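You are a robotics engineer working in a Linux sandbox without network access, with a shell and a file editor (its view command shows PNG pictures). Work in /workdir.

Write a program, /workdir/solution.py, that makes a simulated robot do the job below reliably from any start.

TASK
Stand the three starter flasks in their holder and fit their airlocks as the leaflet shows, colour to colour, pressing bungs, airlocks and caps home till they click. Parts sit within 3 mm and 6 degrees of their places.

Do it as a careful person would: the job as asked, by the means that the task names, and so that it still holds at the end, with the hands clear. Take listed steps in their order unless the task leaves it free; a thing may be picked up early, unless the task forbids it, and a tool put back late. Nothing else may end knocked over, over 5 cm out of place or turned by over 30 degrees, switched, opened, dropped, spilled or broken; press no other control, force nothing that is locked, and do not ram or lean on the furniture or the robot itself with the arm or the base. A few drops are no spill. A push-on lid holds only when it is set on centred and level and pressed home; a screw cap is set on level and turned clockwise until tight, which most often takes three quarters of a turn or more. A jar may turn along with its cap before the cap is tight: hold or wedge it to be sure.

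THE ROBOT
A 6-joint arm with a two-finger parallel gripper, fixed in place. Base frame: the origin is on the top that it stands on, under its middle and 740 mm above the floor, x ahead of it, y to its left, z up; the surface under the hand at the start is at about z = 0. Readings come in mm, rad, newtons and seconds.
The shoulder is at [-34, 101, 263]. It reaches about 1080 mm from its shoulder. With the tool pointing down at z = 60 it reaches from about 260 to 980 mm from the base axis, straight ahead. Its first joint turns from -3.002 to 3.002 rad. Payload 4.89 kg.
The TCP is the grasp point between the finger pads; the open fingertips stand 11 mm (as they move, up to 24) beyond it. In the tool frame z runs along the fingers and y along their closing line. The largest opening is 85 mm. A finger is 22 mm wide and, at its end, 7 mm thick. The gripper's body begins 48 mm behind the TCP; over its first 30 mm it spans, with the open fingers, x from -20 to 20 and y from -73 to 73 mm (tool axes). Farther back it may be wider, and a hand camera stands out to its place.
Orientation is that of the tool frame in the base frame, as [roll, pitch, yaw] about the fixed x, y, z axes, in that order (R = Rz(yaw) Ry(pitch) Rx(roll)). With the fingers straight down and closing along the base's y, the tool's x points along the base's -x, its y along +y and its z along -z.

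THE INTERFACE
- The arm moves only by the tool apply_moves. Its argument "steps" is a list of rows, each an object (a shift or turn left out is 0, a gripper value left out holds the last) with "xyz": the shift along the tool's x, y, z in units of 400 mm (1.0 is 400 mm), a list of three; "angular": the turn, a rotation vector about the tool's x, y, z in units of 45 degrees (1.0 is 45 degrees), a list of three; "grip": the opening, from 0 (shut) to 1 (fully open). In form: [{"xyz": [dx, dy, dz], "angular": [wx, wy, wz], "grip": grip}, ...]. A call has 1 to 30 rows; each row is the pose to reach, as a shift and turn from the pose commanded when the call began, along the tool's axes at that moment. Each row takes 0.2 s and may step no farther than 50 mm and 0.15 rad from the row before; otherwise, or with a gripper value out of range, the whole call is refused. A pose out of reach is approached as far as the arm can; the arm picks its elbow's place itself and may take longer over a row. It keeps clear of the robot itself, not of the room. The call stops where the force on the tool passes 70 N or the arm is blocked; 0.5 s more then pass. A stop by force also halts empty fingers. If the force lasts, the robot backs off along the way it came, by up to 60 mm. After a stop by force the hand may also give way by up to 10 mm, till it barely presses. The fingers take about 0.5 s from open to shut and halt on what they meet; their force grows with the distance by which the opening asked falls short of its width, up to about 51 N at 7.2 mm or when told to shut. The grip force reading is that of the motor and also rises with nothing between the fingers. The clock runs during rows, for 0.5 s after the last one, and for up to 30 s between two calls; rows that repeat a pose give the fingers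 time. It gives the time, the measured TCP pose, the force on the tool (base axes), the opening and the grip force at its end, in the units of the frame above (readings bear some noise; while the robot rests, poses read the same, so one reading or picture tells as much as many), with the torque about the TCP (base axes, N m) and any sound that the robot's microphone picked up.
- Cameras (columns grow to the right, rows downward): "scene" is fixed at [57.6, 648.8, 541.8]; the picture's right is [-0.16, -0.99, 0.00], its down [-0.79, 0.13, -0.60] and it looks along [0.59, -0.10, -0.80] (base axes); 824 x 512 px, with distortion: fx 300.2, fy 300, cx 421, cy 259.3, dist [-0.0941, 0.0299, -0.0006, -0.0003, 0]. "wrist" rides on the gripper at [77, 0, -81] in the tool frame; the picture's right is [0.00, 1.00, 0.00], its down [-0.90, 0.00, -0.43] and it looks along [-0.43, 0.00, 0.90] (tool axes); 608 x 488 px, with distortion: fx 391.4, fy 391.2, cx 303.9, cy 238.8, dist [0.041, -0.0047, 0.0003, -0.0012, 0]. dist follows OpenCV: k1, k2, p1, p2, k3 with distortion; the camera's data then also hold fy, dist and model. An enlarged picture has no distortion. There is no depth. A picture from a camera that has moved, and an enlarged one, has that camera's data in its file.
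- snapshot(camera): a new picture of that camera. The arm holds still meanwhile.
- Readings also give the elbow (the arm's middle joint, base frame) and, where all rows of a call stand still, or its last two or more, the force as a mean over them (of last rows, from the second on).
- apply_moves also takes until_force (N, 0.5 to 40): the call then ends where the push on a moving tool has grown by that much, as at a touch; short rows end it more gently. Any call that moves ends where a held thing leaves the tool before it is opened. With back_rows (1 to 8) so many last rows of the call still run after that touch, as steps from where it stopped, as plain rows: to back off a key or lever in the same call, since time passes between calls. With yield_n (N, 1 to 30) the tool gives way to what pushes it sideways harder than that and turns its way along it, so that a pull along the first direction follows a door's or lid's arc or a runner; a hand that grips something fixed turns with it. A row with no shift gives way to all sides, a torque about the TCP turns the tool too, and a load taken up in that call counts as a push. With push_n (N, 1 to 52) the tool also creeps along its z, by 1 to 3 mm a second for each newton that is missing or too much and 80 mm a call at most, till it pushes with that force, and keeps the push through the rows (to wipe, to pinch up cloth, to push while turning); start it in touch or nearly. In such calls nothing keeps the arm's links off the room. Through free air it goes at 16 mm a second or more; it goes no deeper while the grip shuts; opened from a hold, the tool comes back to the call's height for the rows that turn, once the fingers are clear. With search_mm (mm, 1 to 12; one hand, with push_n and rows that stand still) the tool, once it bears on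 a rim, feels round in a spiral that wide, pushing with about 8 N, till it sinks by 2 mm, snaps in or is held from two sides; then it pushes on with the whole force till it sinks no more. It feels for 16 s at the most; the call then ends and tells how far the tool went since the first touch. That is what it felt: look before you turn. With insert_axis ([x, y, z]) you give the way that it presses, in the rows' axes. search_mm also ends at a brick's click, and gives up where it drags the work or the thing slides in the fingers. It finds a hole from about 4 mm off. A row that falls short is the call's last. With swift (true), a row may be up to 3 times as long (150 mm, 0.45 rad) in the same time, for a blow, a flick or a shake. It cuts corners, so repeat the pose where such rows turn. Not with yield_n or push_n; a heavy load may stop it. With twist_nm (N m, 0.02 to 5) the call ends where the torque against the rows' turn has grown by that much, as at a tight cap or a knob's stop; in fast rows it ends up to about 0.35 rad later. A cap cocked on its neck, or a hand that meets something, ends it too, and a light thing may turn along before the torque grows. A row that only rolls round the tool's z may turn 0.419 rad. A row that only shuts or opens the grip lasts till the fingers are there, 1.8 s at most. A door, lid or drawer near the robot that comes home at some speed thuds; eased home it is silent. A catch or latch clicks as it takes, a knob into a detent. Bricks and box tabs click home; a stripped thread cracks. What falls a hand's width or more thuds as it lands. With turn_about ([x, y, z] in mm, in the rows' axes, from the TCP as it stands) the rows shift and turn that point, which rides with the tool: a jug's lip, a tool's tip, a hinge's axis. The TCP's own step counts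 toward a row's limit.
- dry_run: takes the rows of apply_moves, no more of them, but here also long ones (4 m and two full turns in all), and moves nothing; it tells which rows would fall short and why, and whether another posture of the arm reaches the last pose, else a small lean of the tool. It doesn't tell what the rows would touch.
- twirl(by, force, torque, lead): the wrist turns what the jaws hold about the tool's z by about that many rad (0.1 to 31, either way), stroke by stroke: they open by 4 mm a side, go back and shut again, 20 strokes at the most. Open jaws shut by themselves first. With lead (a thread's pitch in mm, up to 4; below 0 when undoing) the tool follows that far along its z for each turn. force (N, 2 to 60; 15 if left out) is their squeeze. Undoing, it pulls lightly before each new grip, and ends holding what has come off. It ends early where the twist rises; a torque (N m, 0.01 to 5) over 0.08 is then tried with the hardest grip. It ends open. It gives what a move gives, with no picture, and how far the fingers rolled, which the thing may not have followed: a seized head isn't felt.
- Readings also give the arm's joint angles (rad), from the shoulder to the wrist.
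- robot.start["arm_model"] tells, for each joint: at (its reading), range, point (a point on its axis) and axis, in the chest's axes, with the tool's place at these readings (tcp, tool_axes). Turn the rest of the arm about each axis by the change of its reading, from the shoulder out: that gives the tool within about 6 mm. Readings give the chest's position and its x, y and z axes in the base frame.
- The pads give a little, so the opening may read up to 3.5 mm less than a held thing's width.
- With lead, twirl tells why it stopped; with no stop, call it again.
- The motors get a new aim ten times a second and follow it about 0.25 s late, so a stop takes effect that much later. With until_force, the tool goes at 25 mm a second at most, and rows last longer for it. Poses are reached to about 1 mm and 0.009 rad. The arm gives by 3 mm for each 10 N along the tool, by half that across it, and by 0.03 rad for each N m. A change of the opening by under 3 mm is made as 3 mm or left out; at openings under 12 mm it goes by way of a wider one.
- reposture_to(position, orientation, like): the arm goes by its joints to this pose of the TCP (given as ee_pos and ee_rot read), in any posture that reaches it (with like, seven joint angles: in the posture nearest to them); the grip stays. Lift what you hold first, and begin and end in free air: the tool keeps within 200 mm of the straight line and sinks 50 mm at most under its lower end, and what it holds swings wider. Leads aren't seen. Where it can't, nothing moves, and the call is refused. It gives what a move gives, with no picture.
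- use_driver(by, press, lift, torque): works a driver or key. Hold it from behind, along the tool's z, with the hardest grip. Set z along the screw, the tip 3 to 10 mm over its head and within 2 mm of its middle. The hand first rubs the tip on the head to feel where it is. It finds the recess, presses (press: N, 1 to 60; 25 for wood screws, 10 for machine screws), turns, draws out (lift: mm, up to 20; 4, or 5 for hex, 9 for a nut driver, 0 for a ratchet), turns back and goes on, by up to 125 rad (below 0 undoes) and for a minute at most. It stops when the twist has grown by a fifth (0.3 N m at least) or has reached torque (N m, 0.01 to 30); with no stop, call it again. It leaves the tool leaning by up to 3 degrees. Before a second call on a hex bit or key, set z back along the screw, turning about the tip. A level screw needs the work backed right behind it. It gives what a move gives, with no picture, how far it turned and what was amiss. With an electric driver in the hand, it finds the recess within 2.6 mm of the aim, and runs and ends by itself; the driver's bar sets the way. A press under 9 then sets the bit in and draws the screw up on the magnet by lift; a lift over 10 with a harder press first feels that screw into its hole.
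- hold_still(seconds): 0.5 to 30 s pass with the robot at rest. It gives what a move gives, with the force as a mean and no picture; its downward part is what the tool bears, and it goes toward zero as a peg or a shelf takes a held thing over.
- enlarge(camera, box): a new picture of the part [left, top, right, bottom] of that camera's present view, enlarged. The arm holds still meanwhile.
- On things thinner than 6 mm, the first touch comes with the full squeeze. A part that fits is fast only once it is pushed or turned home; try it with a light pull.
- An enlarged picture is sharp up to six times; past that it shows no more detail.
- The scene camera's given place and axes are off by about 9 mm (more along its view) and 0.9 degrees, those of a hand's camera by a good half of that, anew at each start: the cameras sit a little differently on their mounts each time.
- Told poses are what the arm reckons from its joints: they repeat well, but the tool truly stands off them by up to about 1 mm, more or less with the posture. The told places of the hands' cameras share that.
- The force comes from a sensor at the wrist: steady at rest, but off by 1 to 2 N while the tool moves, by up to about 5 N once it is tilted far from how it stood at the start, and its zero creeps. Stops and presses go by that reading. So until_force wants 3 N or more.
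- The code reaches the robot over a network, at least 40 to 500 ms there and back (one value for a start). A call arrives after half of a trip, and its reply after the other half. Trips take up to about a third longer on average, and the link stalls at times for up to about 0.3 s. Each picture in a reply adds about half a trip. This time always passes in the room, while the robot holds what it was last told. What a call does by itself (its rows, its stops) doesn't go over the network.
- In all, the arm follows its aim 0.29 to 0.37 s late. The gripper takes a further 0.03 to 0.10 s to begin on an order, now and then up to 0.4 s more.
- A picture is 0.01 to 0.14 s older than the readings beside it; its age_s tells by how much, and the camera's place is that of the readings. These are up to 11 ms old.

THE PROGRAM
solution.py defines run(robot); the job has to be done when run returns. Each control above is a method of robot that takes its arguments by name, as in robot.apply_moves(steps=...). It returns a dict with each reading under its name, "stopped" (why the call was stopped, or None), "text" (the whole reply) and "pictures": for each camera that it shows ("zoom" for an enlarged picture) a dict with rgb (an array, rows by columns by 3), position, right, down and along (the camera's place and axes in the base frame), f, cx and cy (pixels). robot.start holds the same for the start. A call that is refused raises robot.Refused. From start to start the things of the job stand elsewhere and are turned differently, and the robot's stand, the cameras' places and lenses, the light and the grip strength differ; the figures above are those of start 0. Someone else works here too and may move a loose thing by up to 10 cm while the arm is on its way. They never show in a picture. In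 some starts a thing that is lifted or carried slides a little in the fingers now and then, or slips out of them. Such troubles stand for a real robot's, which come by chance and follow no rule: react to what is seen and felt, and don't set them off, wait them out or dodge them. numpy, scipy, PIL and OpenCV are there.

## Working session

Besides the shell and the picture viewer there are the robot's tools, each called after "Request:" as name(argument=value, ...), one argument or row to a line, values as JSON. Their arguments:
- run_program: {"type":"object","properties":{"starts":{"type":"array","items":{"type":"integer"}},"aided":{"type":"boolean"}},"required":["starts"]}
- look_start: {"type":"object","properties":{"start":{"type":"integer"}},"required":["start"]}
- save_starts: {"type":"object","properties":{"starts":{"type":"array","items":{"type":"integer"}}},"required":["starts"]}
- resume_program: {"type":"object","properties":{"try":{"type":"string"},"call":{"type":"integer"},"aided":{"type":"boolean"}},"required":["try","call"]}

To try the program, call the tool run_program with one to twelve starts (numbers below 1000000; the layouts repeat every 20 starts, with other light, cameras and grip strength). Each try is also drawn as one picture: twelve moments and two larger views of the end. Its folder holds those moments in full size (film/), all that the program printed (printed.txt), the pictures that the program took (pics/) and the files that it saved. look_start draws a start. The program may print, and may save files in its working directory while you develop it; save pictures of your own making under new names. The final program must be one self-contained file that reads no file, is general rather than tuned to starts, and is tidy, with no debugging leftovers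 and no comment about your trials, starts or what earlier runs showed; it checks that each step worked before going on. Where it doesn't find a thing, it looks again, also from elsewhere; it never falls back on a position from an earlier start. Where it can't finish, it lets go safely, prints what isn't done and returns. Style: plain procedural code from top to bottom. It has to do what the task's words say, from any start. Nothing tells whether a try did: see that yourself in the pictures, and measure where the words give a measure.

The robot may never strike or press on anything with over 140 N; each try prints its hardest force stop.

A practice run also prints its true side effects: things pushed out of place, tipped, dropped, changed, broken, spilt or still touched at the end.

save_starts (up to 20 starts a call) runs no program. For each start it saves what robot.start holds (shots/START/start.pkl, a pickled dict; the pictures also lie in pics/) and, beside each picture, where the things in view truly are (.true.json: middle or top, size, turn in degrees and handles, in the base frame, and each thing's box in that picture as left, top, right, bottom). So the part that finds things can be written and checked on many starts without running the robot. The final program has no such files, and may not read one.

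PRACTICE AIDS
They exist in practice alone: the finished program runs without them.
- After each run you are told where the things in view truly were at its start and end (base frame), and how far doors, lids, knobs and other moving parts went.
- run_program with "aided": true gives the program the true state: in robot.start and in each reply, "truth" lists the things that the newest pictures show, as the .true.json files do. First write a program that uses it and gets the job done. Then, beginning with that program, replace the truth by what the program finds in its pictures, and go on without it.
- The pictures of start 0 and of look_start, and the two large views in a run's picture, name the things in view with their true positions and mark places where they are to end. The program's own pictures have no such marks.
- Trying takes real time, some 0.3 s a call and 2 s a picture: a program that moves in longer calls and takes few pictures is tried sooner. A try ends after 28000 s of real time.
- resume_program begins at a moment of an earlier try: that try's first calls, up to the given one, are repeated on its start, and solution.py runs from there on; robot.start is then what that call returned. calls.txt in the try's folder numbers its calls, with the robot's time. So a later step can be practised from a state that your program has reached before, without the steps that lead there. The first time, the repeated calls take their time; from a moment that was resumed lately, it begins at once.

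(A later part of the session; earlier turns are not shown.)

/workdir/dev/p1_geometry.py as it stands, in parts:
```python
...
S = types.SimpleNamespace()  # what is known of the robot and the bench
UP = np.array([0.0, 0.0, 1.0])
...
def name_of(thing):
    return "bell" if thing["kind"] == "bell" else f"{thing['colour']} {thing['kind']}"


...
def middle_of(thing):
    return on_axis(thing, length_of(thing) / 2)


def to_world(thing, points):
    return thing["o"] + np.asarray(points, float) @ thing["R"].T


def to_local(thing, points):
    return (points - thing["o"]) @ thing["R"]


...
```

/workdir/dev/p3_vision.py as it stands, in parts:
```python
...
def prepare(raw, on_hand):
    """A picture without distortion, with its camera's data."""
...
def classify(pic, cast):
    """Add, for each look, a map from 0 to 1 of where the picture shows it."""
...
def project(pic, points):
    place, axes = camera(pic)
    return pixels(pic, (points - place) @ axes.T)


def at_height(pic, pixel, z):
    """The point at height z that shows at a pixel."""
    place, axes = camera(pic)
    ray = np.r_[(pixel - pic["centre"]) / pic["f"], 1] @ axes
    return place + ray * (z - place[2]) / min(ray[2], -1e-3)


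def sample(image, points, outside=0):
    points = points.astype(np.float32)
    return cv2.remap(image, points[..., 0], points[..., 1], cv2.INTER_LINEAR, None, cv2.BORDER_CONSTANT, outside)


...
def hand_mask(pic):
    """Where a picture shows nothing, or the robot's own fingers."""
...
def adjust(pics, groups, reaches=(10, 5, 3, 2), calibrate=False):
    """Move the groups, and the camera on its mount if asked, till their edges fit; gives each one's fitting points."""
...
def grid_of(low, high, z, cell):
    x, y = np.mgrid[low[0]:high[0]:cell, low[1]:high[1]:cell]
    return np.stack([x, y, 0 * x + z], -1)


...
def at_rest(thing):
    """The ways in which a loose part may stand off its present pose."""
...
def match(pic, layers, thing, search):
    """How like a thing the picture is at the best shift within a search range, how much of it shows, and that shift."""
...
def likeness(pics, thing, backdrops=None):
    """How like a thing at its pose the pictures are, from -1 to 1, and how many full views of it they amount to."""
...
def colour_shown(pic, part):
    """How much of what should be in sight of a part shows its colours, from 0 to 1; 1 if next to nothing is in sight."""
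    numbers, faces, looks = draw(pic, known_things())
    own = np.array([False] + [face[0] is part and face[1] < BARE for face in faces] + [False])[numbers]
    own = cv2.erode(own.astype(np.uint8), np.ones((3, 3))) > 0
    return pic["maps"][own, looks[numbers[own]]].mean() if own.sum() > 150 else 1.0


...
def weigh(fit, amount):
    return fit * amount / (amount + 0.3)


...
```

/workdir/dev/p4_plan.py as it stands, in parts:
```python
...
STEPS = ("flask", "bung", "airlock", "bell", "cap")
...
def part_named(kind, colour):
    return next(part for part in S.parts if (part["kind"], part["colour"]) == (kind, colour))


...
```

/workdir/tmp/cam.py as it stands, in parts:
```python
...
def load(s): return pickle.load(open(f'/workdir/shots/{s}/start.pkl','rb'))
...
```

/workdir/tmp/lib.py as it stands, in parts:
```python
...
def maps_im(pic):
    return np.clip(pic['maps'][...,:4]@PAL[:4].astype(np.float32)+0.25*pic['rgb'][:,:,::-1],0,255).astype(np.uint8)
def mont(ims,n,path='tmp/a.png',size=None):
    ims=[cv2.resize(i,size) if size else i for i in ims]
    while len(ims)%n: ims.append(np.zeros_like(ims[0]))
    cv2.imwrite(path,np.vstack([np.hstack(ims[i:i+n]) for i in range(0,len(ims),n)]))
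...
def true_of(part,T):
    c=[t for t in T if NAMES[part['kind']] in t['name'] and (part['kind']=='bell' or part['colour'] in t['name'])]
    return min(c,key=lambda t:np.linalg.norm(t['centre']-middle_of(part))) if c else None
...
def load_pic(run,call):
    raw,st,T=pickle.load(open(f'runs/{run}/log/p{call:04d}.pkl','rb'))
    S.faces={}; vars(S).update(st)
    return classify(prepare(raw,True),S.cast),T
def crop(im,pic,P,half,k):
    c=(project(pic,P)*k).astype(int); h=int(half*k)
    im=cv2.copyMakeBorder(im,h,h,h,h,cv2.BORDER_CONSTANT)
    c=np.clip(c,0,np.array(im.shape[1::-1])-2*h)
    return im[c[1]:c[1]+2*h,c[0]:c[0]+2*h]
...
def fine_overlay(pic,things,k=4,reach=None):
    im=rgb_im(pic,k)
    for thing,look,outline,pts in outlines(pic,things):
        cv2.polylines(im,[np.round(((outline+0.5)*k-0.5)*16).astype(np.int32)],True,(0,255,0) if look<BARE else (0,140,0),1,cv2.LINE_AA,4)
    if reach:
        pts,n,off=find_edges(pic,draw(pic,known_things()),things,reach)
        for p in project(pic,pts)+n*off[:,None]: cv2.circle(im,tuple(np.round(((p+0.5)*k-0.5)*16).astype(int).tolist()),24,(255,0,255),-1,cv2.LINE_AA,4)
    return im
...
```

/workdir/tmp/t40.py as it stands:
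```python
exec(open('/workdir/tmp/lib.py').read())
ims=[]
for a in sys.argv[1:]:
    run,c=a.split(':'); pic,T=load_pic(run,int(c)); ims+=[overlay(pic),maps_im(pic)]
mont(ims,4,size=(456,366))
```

```bash
cd /workdir && grep -v '^    ' runs/051_start53/full.txt | grep -n -i -A3 'SEARCH bell' | head -40; python tmp/t40.py 051_start58:22 051_start58:62
```

```text
78:  SEARCH bell 196
79-  plan bell: lean -0 lowest 33 cost 0+0 open 39.5 away [-0. -0. 70.]
80-== fit bell blue call 214 t 362.9 cpu 50
81-  plan bell: lean -0 lowest 33 cost 0+0 open 39.5 away [-0. -0. 70.]
--
88:  SEARCH bell 230
89-  look 234: moved inf [bell est [ 851.3 -165.6   21. ] tilt 0.0 err [-1.7 -1.6 -0. ] true tilt 0 z [0.0, 42.0]]
90-  plan bell: lean -0 lowest 33 cost 0+0 open 39.5 away [ 0. -0. 70.]
91:  SEARCH bell 236
92-  look 240: moved inf [bell est [ 851.1 -165.4   21. ] tilt 0.0 err [-1.9 -1.4 -0. ] true tilt 0 z [0.0, 42.0]]
93-  plan bell: lean -0 lowest 33 cost 0+0 open 39.5 away [ 0.  0. 70.]
94-  look 242: moved 1.3 [bell est [ 851.9 -164.4   21. ] tilt 0.0 err [-1.1 -0.4  0. ] true tilt 0 z [0.0, 42.0]]
```

View /workdir/tmp/a.png

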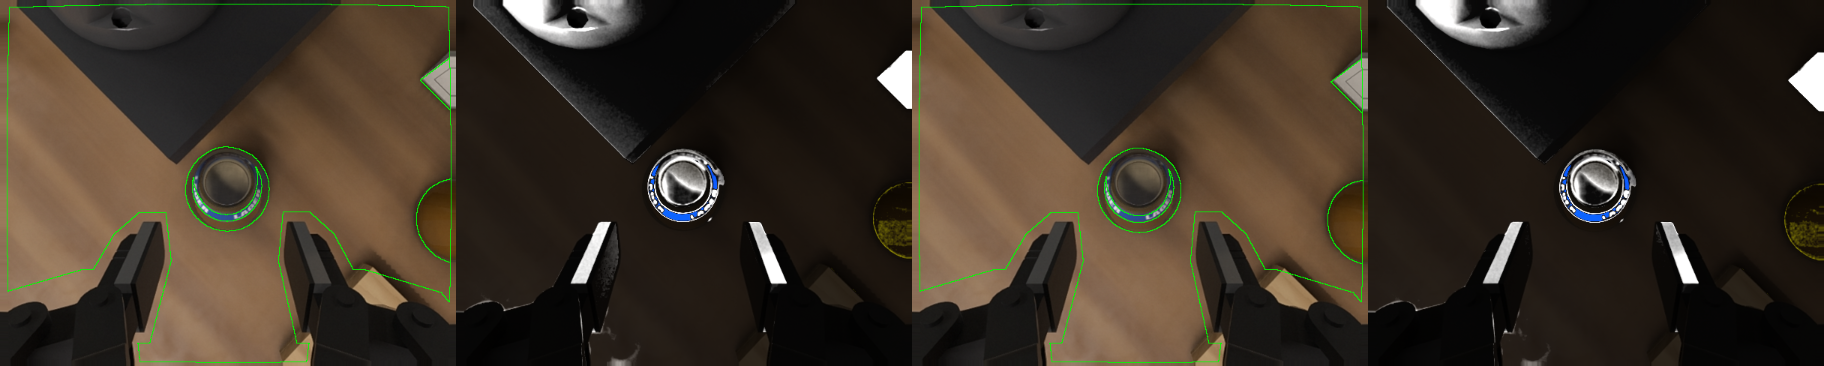

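```bash
cd /workdir && cat > tmp/t50.py <<'EOF'
exec(open('/workdir/tmp/lib.py').read())
import glob,re
rows=[]
for run in sorted(glob.glob('runs/051_*')+glob.glob('runs/060_*')+glob.glob('runs/043_*')):
    run=run[5:]
    lines=[l for l in open(f'runs/{run}/full.txt') if not l.startswith('    ')]
    calls=[]
    cur=None
    for l in lines:
        m=re.match(r'== (fit|aside) (?:\w+ )?(flask|bung|airlock|bell|cap) (\w+)',l)
        if m: cur=(m.group(2),m.group(3))
        m=re.match(r'  look (\d+): moved ([\d.]+)',l)
        if m: calls.append((int(m.group(1)),cur,float(m.group(2))))
        m=re.match(r'  SEARCH .* (\d+)$',l)
        if m and cur: calls.append((int(m.group(1)),cur,np.inf))
    for c,cur,mv in calls:
        if not os.path.exists(f'runs/{run}/log/p{c:04d}.pkl'): continue
        pic,T=load_pic(run,c)
        if not hasattr(S,'doubt'): S.doubt=0
        part=part_named(*cur)
        if part['state']!='loose': continue
        before=dict(part)
        n=adjust([pic],[at_rest(part)],(12,6,3,2))[0]
        fit,am=likeness([pic],part)
        t=true_of(part,T)
        e=np.linalg.norm(middle_of(part)-t['centre']) if t else -1
        cs=colour_shown(pic,part)
        # a wrong pose
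        keep=dict(part); wr=[]
        for d in ((25,0,0),(0,-40,0),(-15,15,0)):
            part.update(keep); part['o']=keep['o']+d
            n2=adjust([pic],[at_rest(part)],(12,6,3,2))[0]
            if np.linalg.norm(part['o']-keep['o'])>6: wr.append((round(float(weigh(*likeness([pic],part))),2),int(n2)))
        rows.append((weigh(fit,am),run,c,cur,round(fit,2),round(am,2),n,round(e,1),round(float(cs),2),wr))
rows.sort(key=lambda r:r[0])
for r in rows[:45]: print(round(r[0],2),*r[1:])
print(len(rows))
for k in STEPS:
    w=[x[0] for r in rows if r[3][0]==k for x in r[-1]]
    print(k,'wrong poses',np.percentile(w,[50,90,99,100]),'right',np.percentile([r[0] for r in rows if r[3][0]==k and 0<=r[7]<5],[0,5,25,50]))
EOF
time python tmp/t50.py
```

```text
-0.71 051_start41 209 ('bell', 'yellow') -0.92 1.0 33 372.0 0.26 [(0.09, 35), (-0.77, 7), (-0.01, 39)]
-0.46 060_start58 22 ('flask', 'blue') -0.65 0.76 8 47.2 0.16 [(0.44, 78), (-0.77, 0), (-0.47, 9)]
0.12 060_start46 34 ('airlock', 'red') 0.16 1.0 58 7.2 0.68 [(-0.66, 38), (-0.8, 17), (0.14, 66)]
0.23 051_start53 236 ('bell', 'yellow') 0.3 1.0 62 1.5 0.67 [(-0.83, 18), (-0.81, 5), (-0.81, 13)]
0.24 051_start53 230 ('bell', 'yellow') 0.31 1.0 67 1.3 0.67 [(-0.83, 15), (-0.79, 5), (-0.82, 24)]
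0.27 051_start53 242 ('bell', 'yellow') 0.35 1.0 72 1.2 0.69 [(-0.78, 18), (-0.77, 0), (-0.79, 16)]
0.28 051_start58 34 ('flask', 'blue') 0.43 0.54 55 0.2 0.41 [(-0.54, 6), (-0.66, 6), (-0.53, 9)]
0.29 051_start58 28 ('flask', 'blue') 0.45 0.53 54 0.3 0.41 [(-0.53, 6), (-0.64, 5), (-0.49, 10)]
0.29 043_start37 21 ('flask', 'blue') 0.47 0.46 50 0.2 0.35 [(-0.64, 1)]
0.29 051_start58 46 ('flask', 'blue') 0.45 0.55 56 0.1 0.41 [(-0.52, 5), (-0.66, 5), (-0.4, 14)]
0.29 051_start58 40 ('flask', 'blue') 0.45 0.54 54 0.1 0.42 [(-0.54, 5), (-0.65, 7), (-0.49, 10)]
0.3 051_start58 22 ('flask', 'blue') 0.46 0.55 55 0.1 0.43 [(-0.52, 5), (-0.66, 5), (-0.46, 12)]
0.3 051_start58 52 ('flask', 'blue') 0.46 0.54 56 0.3 0.42 [(-0.5, 7), (-0.65, 5), (-0.47, 9)]
0.3 051_start58 62 ('flask', 'blue') 0.47 0.54 52 0.1 0.42 [(-0.55, 6), (-0.66, 5)]
0.31 043_start37 27 ('flask', 'blue') 0.5 0.51 55 0.3 0.4 [(-0.74, 1)]
0.33 051_start59 48 ('flask', 'blue') 0.51 0.53 59 1.0 0.39 [(-0.53, 6), (-0.53, 4)]
0.35 051_start41 247 ('bell', 'yellow') 0.45 1.0 68 1.2 0.74 [(-0.21, 21), (-0.77, 19), (-0.88, 14)]
0.35 051_start44 33 ('airlock', 'yellow') 0.45 1.0 71 5.3 0.83 [(-0.42, 49), (-0.73, 40), (-0.62, 17)]
0.36 060_start44 33 ('airlock', 'yellow') 0.47 1.0 71 5.0 0.83 [(-0.42, 49), (-0.73, 40), (-0.62, 16)]
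0.36 043_start29 213 ('bell', 'red') 0.47 1.0 84 0.9 0.79 [(-0.86, 36), (-0.59, 31), (-0.9, 35)]
0.37 051_start43 248 ('bell', 'red') 0.48 1.0 74 0.7 0.76 [(-0.84, 19), (-0.83, 18), (-0.85, 23)]
0.37 051_start53 216 ('bell', 'blue') 0.49 1.0 67 1.7 0.76 [(-0.83, 19), (-0.82, 5), (-0.82, 14)]
0.39 060_start55 37 ('flask', 'blue') 0.62 0.49 62 0.4 0.41 [(-0.15, 8), (-0.61, 12)]
0.39 043_start34 203 ('bell', 'blue') 0.5 1.0 65 0.6 0.77 [(-0.21, 26), (-0.77, 0), (-0.8, 12)]
0.39 051_start55 37 ('flask', 'blue') 0.65 0.45 65 0.3 0.42 [(-0.39, 16), (-0.6, 11)]
0.4 051_start53 256 ('bell', 'red') 0.52 1.0 79 1.2 0.78 [(-0.48, 15), (-0.77, 16), (-0.81, 15)]
0.41 051_start58 199 ('airlock', 'yellow') 0.53 1.0 139 0.9 0.66 [(-0.73, 12), (-0.78, 23), (-0.52, 30)]
0.41 051_start58 250 ('bell', 'yellow') 0.54 1.0 70 1.2 0.78 [(-0.85, 16), (-0.81, 6), (-0.6, 19)]
0.42 060_start47 22 ('flask', 'blue') 0.65 0.54 86 0.3 0.49 [(-0.12, 22), (-0.64, 7), (-0.12, 22)]
0.43 051_start55 230 ('bell', 'yellow') 0.55 1.0 87 1.1 0.78 [(-0.88, 26), (-0.82, 8), (-0.82, 31)]
0.43 043_start31 33 ('airlock', 'yellow') 0.64 0.61 204 1.2 0.91 [(-0.67, 24), (-0.69, 29), (-0.54, 48)]
0.43 060_start46 36 ('flask', 'blue') 0.67 0.55 83 0.6 0.51 [(-0.47, 4), (-0.59, 13), (-0.21, 13)]
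0.43 051_start40 155 ('airlock', 'blue') 0.56 1.0 137 0.8 0.94 [(-0.3, 15), (-0.77, 8), (-0.47, 12)]
0.44 051_start46 36 ('flask', 'blue') 0.68 0.55 86 0.4 0.52 [(-0.43, 7), (-0.59, 13), (-0.17, 15)]
0.45 043_start37 213 ('bell', 'yellow') 0.58 1.0 69 0.4 0.8 [(-0.22, 27), (-0.77, 9), (-0.81, 11)]
0.45 060_start49 22 ('flask', 'red') 0.59 0.96 99 0.8 0.76 [(-0.37, 5), (-0.37, 13)]
0.45 043_start32 21 ('flask', 'blue') 0.67 0.63 85 0.4 0.54 [(-0.74, 1)]
0.46 043_start37 227 ('bell', 'red') 0.6 1.0 59 0.1 0.81 [(-0.15, 29), (-0.77, 0), (-0.8, 11)]
0.47 051_start41 261 ('bell', 'blue') 0.61 1.0 71 1.2 0.82 [(-0.57, 8), (-0.77, 19), (-0.87, 13)]
0.47 043_start35 232 ('bell', 'yellow') 0.61 1.0 86 0.9 0.81 [(-0.87, 24), (-0.82, 9), (-0.82, 31)]
0.47 051_start40 36 ('flask', 'blue') 0.77 0.48 90 0.1 0.49 [(-0.68, 2), (-0.56, 10)]
0.48 043_start31 59 ('flask', 'blue') 0.72 0.59 100 0.9 0.53 [(0.07, 16), (-0.77, 4), (-0.2, 14)]
0.48 043_start29 21 ('flask', 'red') 0.63 0.96 114 0.7 0.78 [(-0.48, 5), (-0.63, 9)]
0.49 043_start29 227 ('bell', 'yellow') 0.63 1.0 71 0.5 0.83 [(-0.8, 16), (-0.77, 0), (-0.81, 16)]
0.5 051_start48 22 ('flask', 'blue') 0.77 0.55 77 0.9 0.49 [(-0.39, 9), (-0.56, 10)]
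382
flask wrong poses [-0.48 -0.06  0.26  0.44] right [0.28 0.29 0.52 0.61]
bung wrong poses [-0.85 -0.47 -0.28  0.35] right [0.64 0.65 0.67 0.7 ]
airlock wrong poses [-0.58 -0.37 -0.22  0.14] right [0.41 0.54 0.61 0.64]
bell wrong poses [-0.8  -0.43 -0.04  0.09] right [0.23 0.35 0.5  0.59]
cap wrong poses [-0.32 -0.11  0.19  0.22] right [0.5  0.62 0.68 0.74]
real	1m2.986s
user	1m2.650s
sys	0m1.387s
```

```bash
cd /workdir && cat > tmp/t51.py <<'EOF'
exec(open('/workdir/tmp/lib.py').read())
import glob
for run in sorted(glob.glob('runs/051_*')+glob.glob('runs/060_*')+glob.glob('runs/043_*')):
    cs=sorted(glob.glob(run+'/log/c*.pkl'))
    if not cs: continue
    S.faces={}; vars(S).update(pickle.load(open(cs[0],'rb')))
    T=[]
    for f in sorted(glob.glob(run+'/log/p*.pkl')):
        if int(f[-8:-4])<=int(cs[0][-8:-4]): T+=pickle.load(open(f,'rb'))[2]
    out=[]
    P=np.array([to_local(S.holder,middle_of(p))[:2] for p in S.parts])
    for p in S.parts:
        t=true_of(p,T); e=np.linalg.norm(middle_of(p)-t['centre']) if t else -1
        if e>6 or e<0 or p['state']=='lost': out.append((name_of(p),p['state'],to_local(S.holder,middle_of(p)).round(),round(e)))
    print(run,P.min(0).round(),P.max(0).round(),out)
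EOF
python tmp/t51.py
```

```text
runs/043_start27 [-248. -174.] [439. 342.] []
runs/043_start28 [-290. -225.] [359. 252.] []
runs/043_start29 [-209. -204.] [376. 340.] []
runs/043_start30 [-363. -265.] [432. 199.] [('blue flask', 'lost', array([-363.,    9.,   70.]), 0)]
runs/043_start31 [-259. -247.] [401. 152.] []
runs/043_start32 [-212. -163.] [415. 298.] []
runs/043_start34 [-304. -232.] [394. 290.] []
runs/043_start35 [-371. -204.] [421. 276.] []
runs/043_start36 [-288. -217.] [404. 178.] []
runs/043_start37 [-316. -242.] [392. 343.] []
runs/051_start40 [-256. -165.] [394. 164.] []
runs/051_start41 [-332. -404.] [407. 269.] [('bell', 'loose', array([ 407., -404.,   21.]), 366)]
runs/051_start43 [-270. -175.] [389. 354.] []
runs/051_start44 [-249. -188.] [388. 316.] []
runs/051_start45 [-278. -159.] [376. 337.] []
runs/051_start46 [-334. -190.] [332. 242.] []
runs/051_start48 [-291. -226.] [359. 252.] []
runs/051_start50 [-363. -265.] [432. 199.] []
runs/051_start53 [-488. -216.] [362. 252.] [('bell', 'loose', array([-488.,   93.,   21.]), 583)]
runs/051_start55 [-371. -204.] [421. 276.] []
runs/051_start58 [-318. -219.] [386. 307.] []
runs/051_start59 [-335. -241.] [393. 346.] []
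runs/060_start41 [-332. -406.] [409. 269.] [('bell', 'loose', array([ 409., -406.,   21.]), 369)]
runs/060_start44 [-249. -188.] [388. 316.] []
runs/060_start46 [-334. -190.] [332. 241.] []
runs/060_start47 [-248. -174.] [439. 342.] []
runs/060_start49 [-209. -204.] [376. 341.] []
runs/060_start53 [-241. -216.] [370. 252.] []
runs/060_start55 [-371. -204.] [421. 276.] []
runs/060_start58 [-318. -219.] [387. 307.] []
```

```bash
cd /workdir && cat > tmp/t52.py <<'EOF'
exec(open('/workdir/tmp/lib.py').read())
import glob
ims=[]
for run in sys.argv[1:]:
    run='runs/'+run
    cs=sorted(glob.glob(run+'/log/c*.pkl'))
    raws=[];T=[]
    for f in sorted(glob.glob(run+'/log/p*.pkl')):
        if int(f[-8:-4])<=int(cs[0][-8:-4]):
            raw,st,t=pickle.load(open(f,'rb')); T+=t; S.faces={}; vars(S).update(st); raws.append(prepare(raw,True))
    vars(S).update(pickle.load(open(cs[0],'rb')))
    pics=[classify(p,S.cast) for p in raws]
    bells=[p for p in S.parts if p['kind']=='bell']
    tb={tuple(t['centre']) for t in T if 'bell' in t['name']}
    for b in bells: print(run,'est',to_local(S.holder,middle_of(b)),likeness(pics,b))
    bad=max(bells,key=lambda b:np.linalg.norm(middle_of(b)-true_of(b,T)['centre']))
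    miss=[c for c in tb if min(np.linalg.norm(middle_of(b)-c) for b in bells)>6][0]
    for P in (middle_of(bad),np.array(miss)):
        bad['o']=P-21*UP
        print(' at',to_local(S.holder,P),likeness(pics,bad),[np.round(likeness([p],bad),2).tolist() for p in pics])
        k=0
        for p in sorted(pics,key=lambda p:-likeness([p],bad)[1])[:3]:
            ims+= [crop(fine_overlay(p,[bad],3),p,P,45,3),crop(cv2.resize(maps_im(p),None,fx=3,fy=3),p,P,45,3)]
mont(ims,6)
EOF
python tmp/t52.py 051_start41 051_start53
```

```text
runs/051_start41 est [ 50.48 133.95  21.  ] (np.float32(0.88447726), np.float32(4.1671476))
runs/051_start41 est [ 406.78 -404.17   21.  ] (np.float32(0.7445575), np.float32(0.7223529))
runs/051_start41 est [ 186.95 -113.57   21.  ] (np.float32(0.4749806), np.float32(6.637545))
 at [ 406.78 -404.17   21.  ] (np.float32(0.7445575), np.float32(0.7223529)) [[0.0, 0.0], [0.0, 0.0], [0.0, 0.0], [0.0, 0.0], [0.0, 0.0], [0.0, 0.0], [0.0, 0.0], [0.0, 0.0], [0.7400000095367432, 0.7200000286102295]]
 at [ -39.   -105.45   21.  ] (np.float32(0.4149088), np.float32(7.0)) [[0.41999998688697815, 1.0], [0.7799999713897705, 1.0], [0.5299999713897705, 1.0], [0.10999999940395355, 1.0], [0.0, 0.0], [0.0, 0.0], [0.75, 1.0], [0.6399999856948853, 1.0], [-0.33000001311302185, 1.0]]
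runs/051_start53 est [ 92.68 134.2   21.  ] (np.float32(0.79620624), np.float32(6.664047))
runs/051_start53 est [362.23  28.37  21.  ] (np.float32(0.6090854), np.float32(2.6182606))
runs/051_start53 est [-488.45   93.08   21.  ] (np.float32(0.524691), np.float32(0.42956135))
 at [-488.45   93.08   21.  ] (np.float32(0.524691), np.float32(0.42956135)) [[0.0, 0.0], [0.0, 0.0], [0.0, 0.0], [0.0, 0.0], [-0.0, -0.0], [0.5199999809265137, 0.4300000071525574], [0.0, 0.0], [0.0, 0.0]]
 at [371.68 -80.52  21.  ] (np.float32(0.49583006), np.float32(0.39764148)) [[0.5, 0.4000000059604645], [0.0, 0.0], [0.0, 0.0], [0.0, 0.0], [0.0, 0.0], [0.0, 0.0], [0.0, 0.0], [0.0, 0.0]]
```

View /workdir/tmp/a.png

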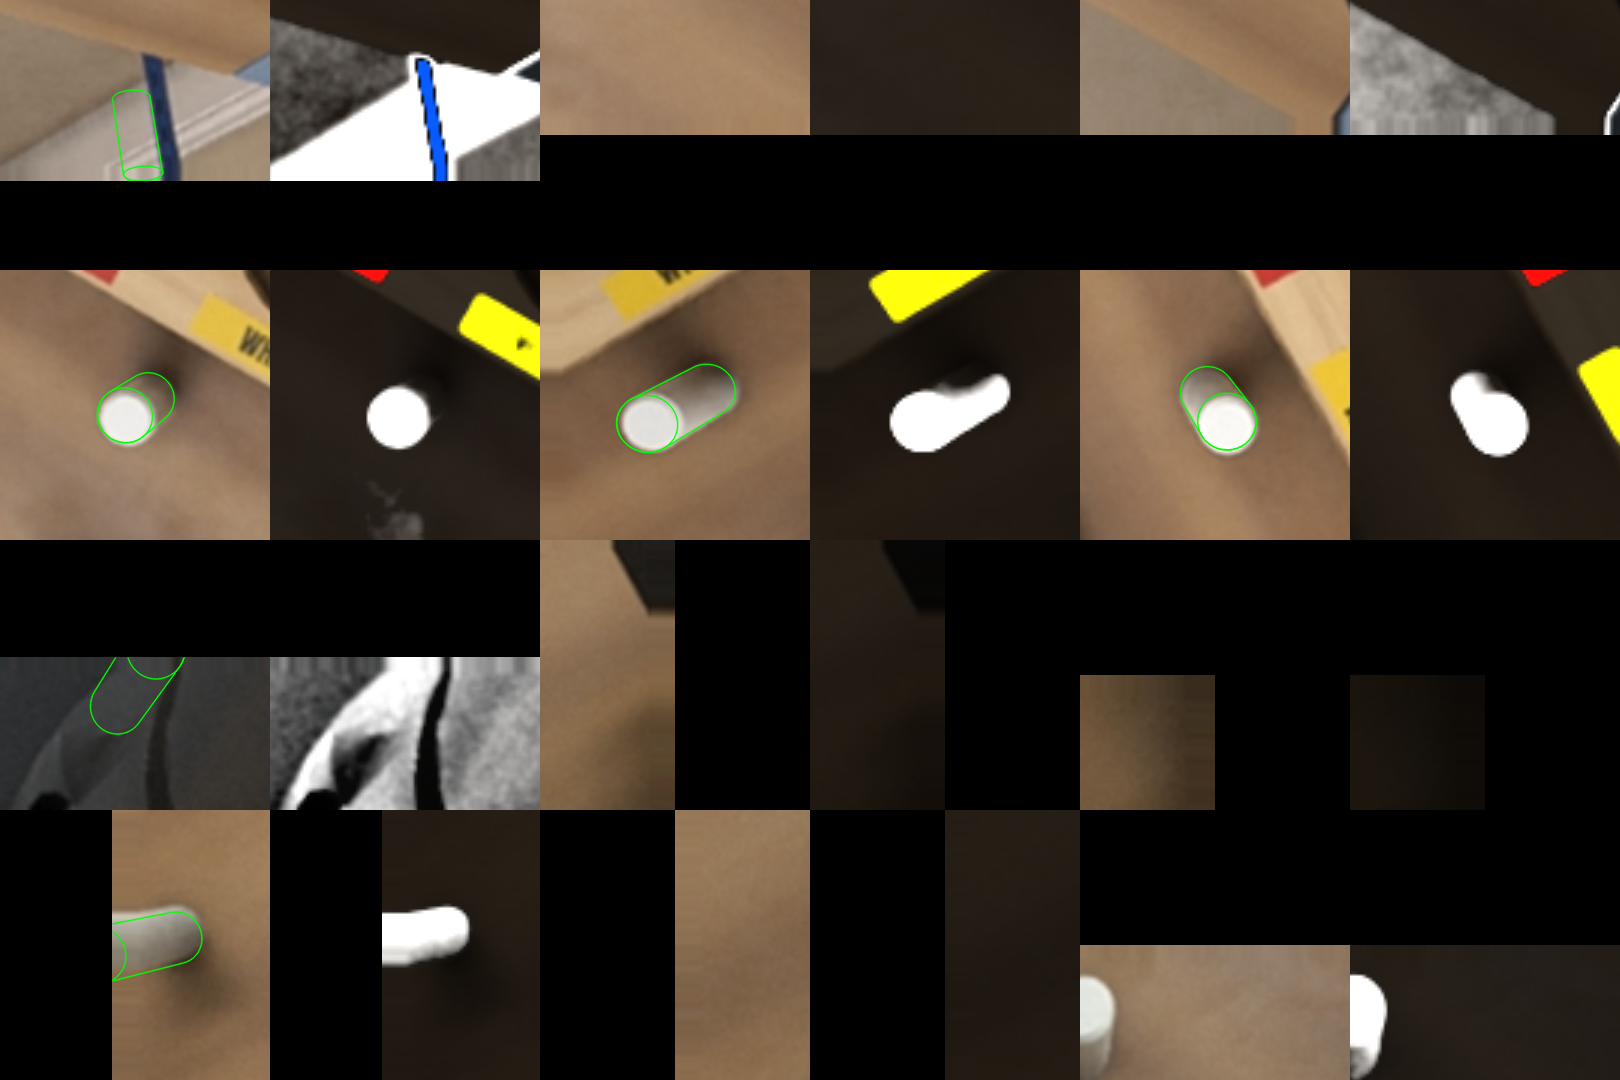

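```bash
cd /workdir && cat > tmp/t53.py <<'EOF'
exec(open('/workdir/tmp/lib.py').read())
import glob
for run in sorted(glob.glob('runs/051_*')+glob.glob('runs/060_*')+glob.glob('runs/043_*')):
    cs=sorted(glob.glob(run+'/log/c*.pkl'))
    if not cs: continue
    pics=[]
    for f in sorted(glob.glob(run+'/log/p*.pkl')):
        if int(f[-8:-4])<=int(cs[0][-8:-4]):
            raw,st,t=pickle.load(open(f,'rb')); S.faces={}; vars(S).update(st); pics.append(prepare(raw,True))
    vars(S).update(pickle.load(open(cs[0],'rb')))
    grid=to_world(S.holder,grid_of((-380,-280),(450,360),20,10.))
    n=sum(1-sample(hand_mask(p).astype(np.float32),project(p,grid),1) for p in pics)
    loc=to_local(S.holder,grid)
    un=loc[n<0.5]
    print(run,len(pics),'base in holder',to_local(S.holder,np.zeros(3))[:2].round(),'unseen %.1f%% once %.1f%%'%(100*(n<.5).mean(),100*(n<1.5).mean()),un.mean(0).round() if len(un) else '',[to_local(S.holder,at_height(p,p['centre'],0))[:2].round(-1).astype(int).tolist() for p in pics[1:7]])
EOF
python tmp/t53.py
```

```text
runs/043_start27 9 base in holder [-540.  141.] unseen 0.0% once 7.7%  [[0, -180], [-210, -170], [30, 80], [-210, 170], [300, 160], [260, -150]]
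runs/043_start28 8 base in holder [-540.  242.] unseen 0.0% once 14.8%  [[-260, -170], [-10, -160], [10, 90], [270, 170], [250, -120], [-30, -20]]
runs/043_start29 9 base in holder [ 860. -257.] unseen 0.0% once 13.2%  [[30, -190], [280, -170], [30, 80], [270, 170], [-210, 160], [-190, -160]]
runs/043_start30 15 base in holder [-540.  142.] unseen 0.0% once 4.7%  [[30, -190], [-210, -170], [30, 80], [-210, 170], [300, 160], [260, -150]]
runs/043_start31 15 base in holder [-540.  243.] unseen 0.0% once 0.0%  [[0, 90], [-20, -160], [-290, -160], [-240, 160], [270, 170], [250, -130]]
runs/043_start32 9 base in holder [-340. -258.] unseen 0.0% once 6.5%  [[0, 170], [-270, 250], [-240, -80], [30, -90], [270, -90], [250, 200]]
runs/043_start34 9 base in holder [-540.  144.] unseen 0.0% once 14.3%  [[-10, 110], [-20, -140], [-300, -130], [-280, 190], [260, 190], [250, -130]]
runs/043_start35 7 base in holder [-540.  243.] unseen 3.8% once 17.4% [-263. -238.   20.] [[-20, 130], [-10, -110], [250, -130], [260, 180], [-50, 0], [-40, 30]]
runs/043_start36 9 base in holder [-541.  193.] unseen 0.0% once 13.6%  [[-10, -170], [-280, -160], [10, 90], [-240, 160], [270, 170], [250, -130]]
runs/043_start37 9 base in holder [-540.  142.] unseen 0.0% once 5.9%  [[30, -190], [-210, -170], [30, 80], [-210, 170], [300, 160], [260, -150]]
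runs/051_start40 9 base in holder [-490.  192.] unseen 0.0% once 8.0%  [[30, -190], [-220, -170], [30, 80], [-220, 170], [270, 170], [260, -160]]
runs/051_start41 9 base in holder [ 759. -256.] unseen 0.0% once 9.5%  [[60, -180], [280, -160], [30, 80], [280, 170], [-210, 170], [-190, -160]]
runs/051_start43 9 base in holder [-490.  192.] unseen 0.0% once 10.0%  [[30, -190], [270, -170], [60, 90], [300, 160], [-190, 190], [-190, -120]]
runs/051_start44 9 base in holder [ 760. -257.] unseen 0.0% once 15.5%  [[70, -160], [300, -180], [280, 160], [60, 90], [-210, 170], [-200, -150]]
runs/051_start45 9 base in holder [-539.  143.] unseen 0.0% once 5.2%  [[30, -190], [270, -170], [30, 80], [270, 170], [-190, 190], [-190, -120]]
runs/051_start46 9 base in holder [-540.  142.] unseen 0.0% once 4.2%  [[10, -180], [-240, -180], [-220, 160], [30, 80], [260, -150], [270, 170]]
runs/051_start48 9 base in holder [-540.  243.] unseen 0.0% once 9.8%  [[-260, -170], [-20, -170], [10, 90], [-240, 160], [280, 170], [240, -130]]
runs/051_start50 9 base in holder [-540.  144.] unseen 0.0% once 9.0%  [[30, 80], [30, -190], [-210, -170], [-220, 160], [270, 170], [260, -120]]
runs/051_start53 8 base in holder [-490.  193.] unseen 3.1% once 13.2% [ 409. -132.   20.] [[50, 170], [280, 250], [30, -90], [-240, -80], [-220, 250], [30, 20]]
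runs/051_start55 9 base in holder [-541.  243.] unseen 0.0% once 11.9%  [[-20, 130], [-10, -120], [-280, -110], [-290, 240], [250, 190], [250, -130]]
runs/051_start58 9 base in holder [-490.  143.] unseen 0.0% once 11.6%  [[50, -180], [300, -180], [50, 90], [300, 160], [-200, 190], [-190, -130]]
runs/051_start59 9 base in holder [-540.  193.] unseen 0.0% once 11.0%  [[-20, 130], [-10, -110], [-280, -100], [-290, 240], [250, -130], [260, 180]]
runs/060_start41 9 base in holder [ 759. -256.] unseen 0.0% once 9.5%  [[60, -180], [280, -170], [30, 90], [280, 170], [-210, 170], [-200, -160]]
runs/060_start44 9 base in holder [ 760. -257.] unseen 0.0% once 15.2%  [[70, -160], [300, -180], [280, 160], [60, 90], [-210, 170], [-200, -150]]
runs/060_start46 9 base in holder [-540.  142.] unseen 0.0% once 4.3%  [[10, -180], [-240, -180], [-220, 170], [30, 80], [260, -150], [270, 170]]
runs/060_start47 9 base in holder [-540.  144.] unseen 0.0% once 15.7%  [[0, 90], [-10, -160], [-290, -160], [-240, 160], [270, 170], [250, -130]]
runs/060_start49 9 base in holder [ 861. -256.] unseen 0.0% once 11.8%  [[30, -190], [280, -170], [30, 80], [280, 170], [-210, 170], [-190, -150]]
runs/060_start53 9 base in holder [-490.  193.] unseen 0.0% once 11.1%  [[50, 170], [280, 260], [300, -80], [30, -90], [-210, -90], [-220, 250]]
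runs/060_start55 9 base in holder [-541.  243.] unseen 0.0% once 11.0%  [[-20, 130], [-10, -120], [-280, -110], [-290, 240], [250, -130], [250, 190]]
runs/060_start58 9 base in holder [-490.  143.] unseen 0.0% once 11.7%  [[50, -180], [300, -180], [50, 90], [300, 160], [-200, 190], [-190, -130]]
```

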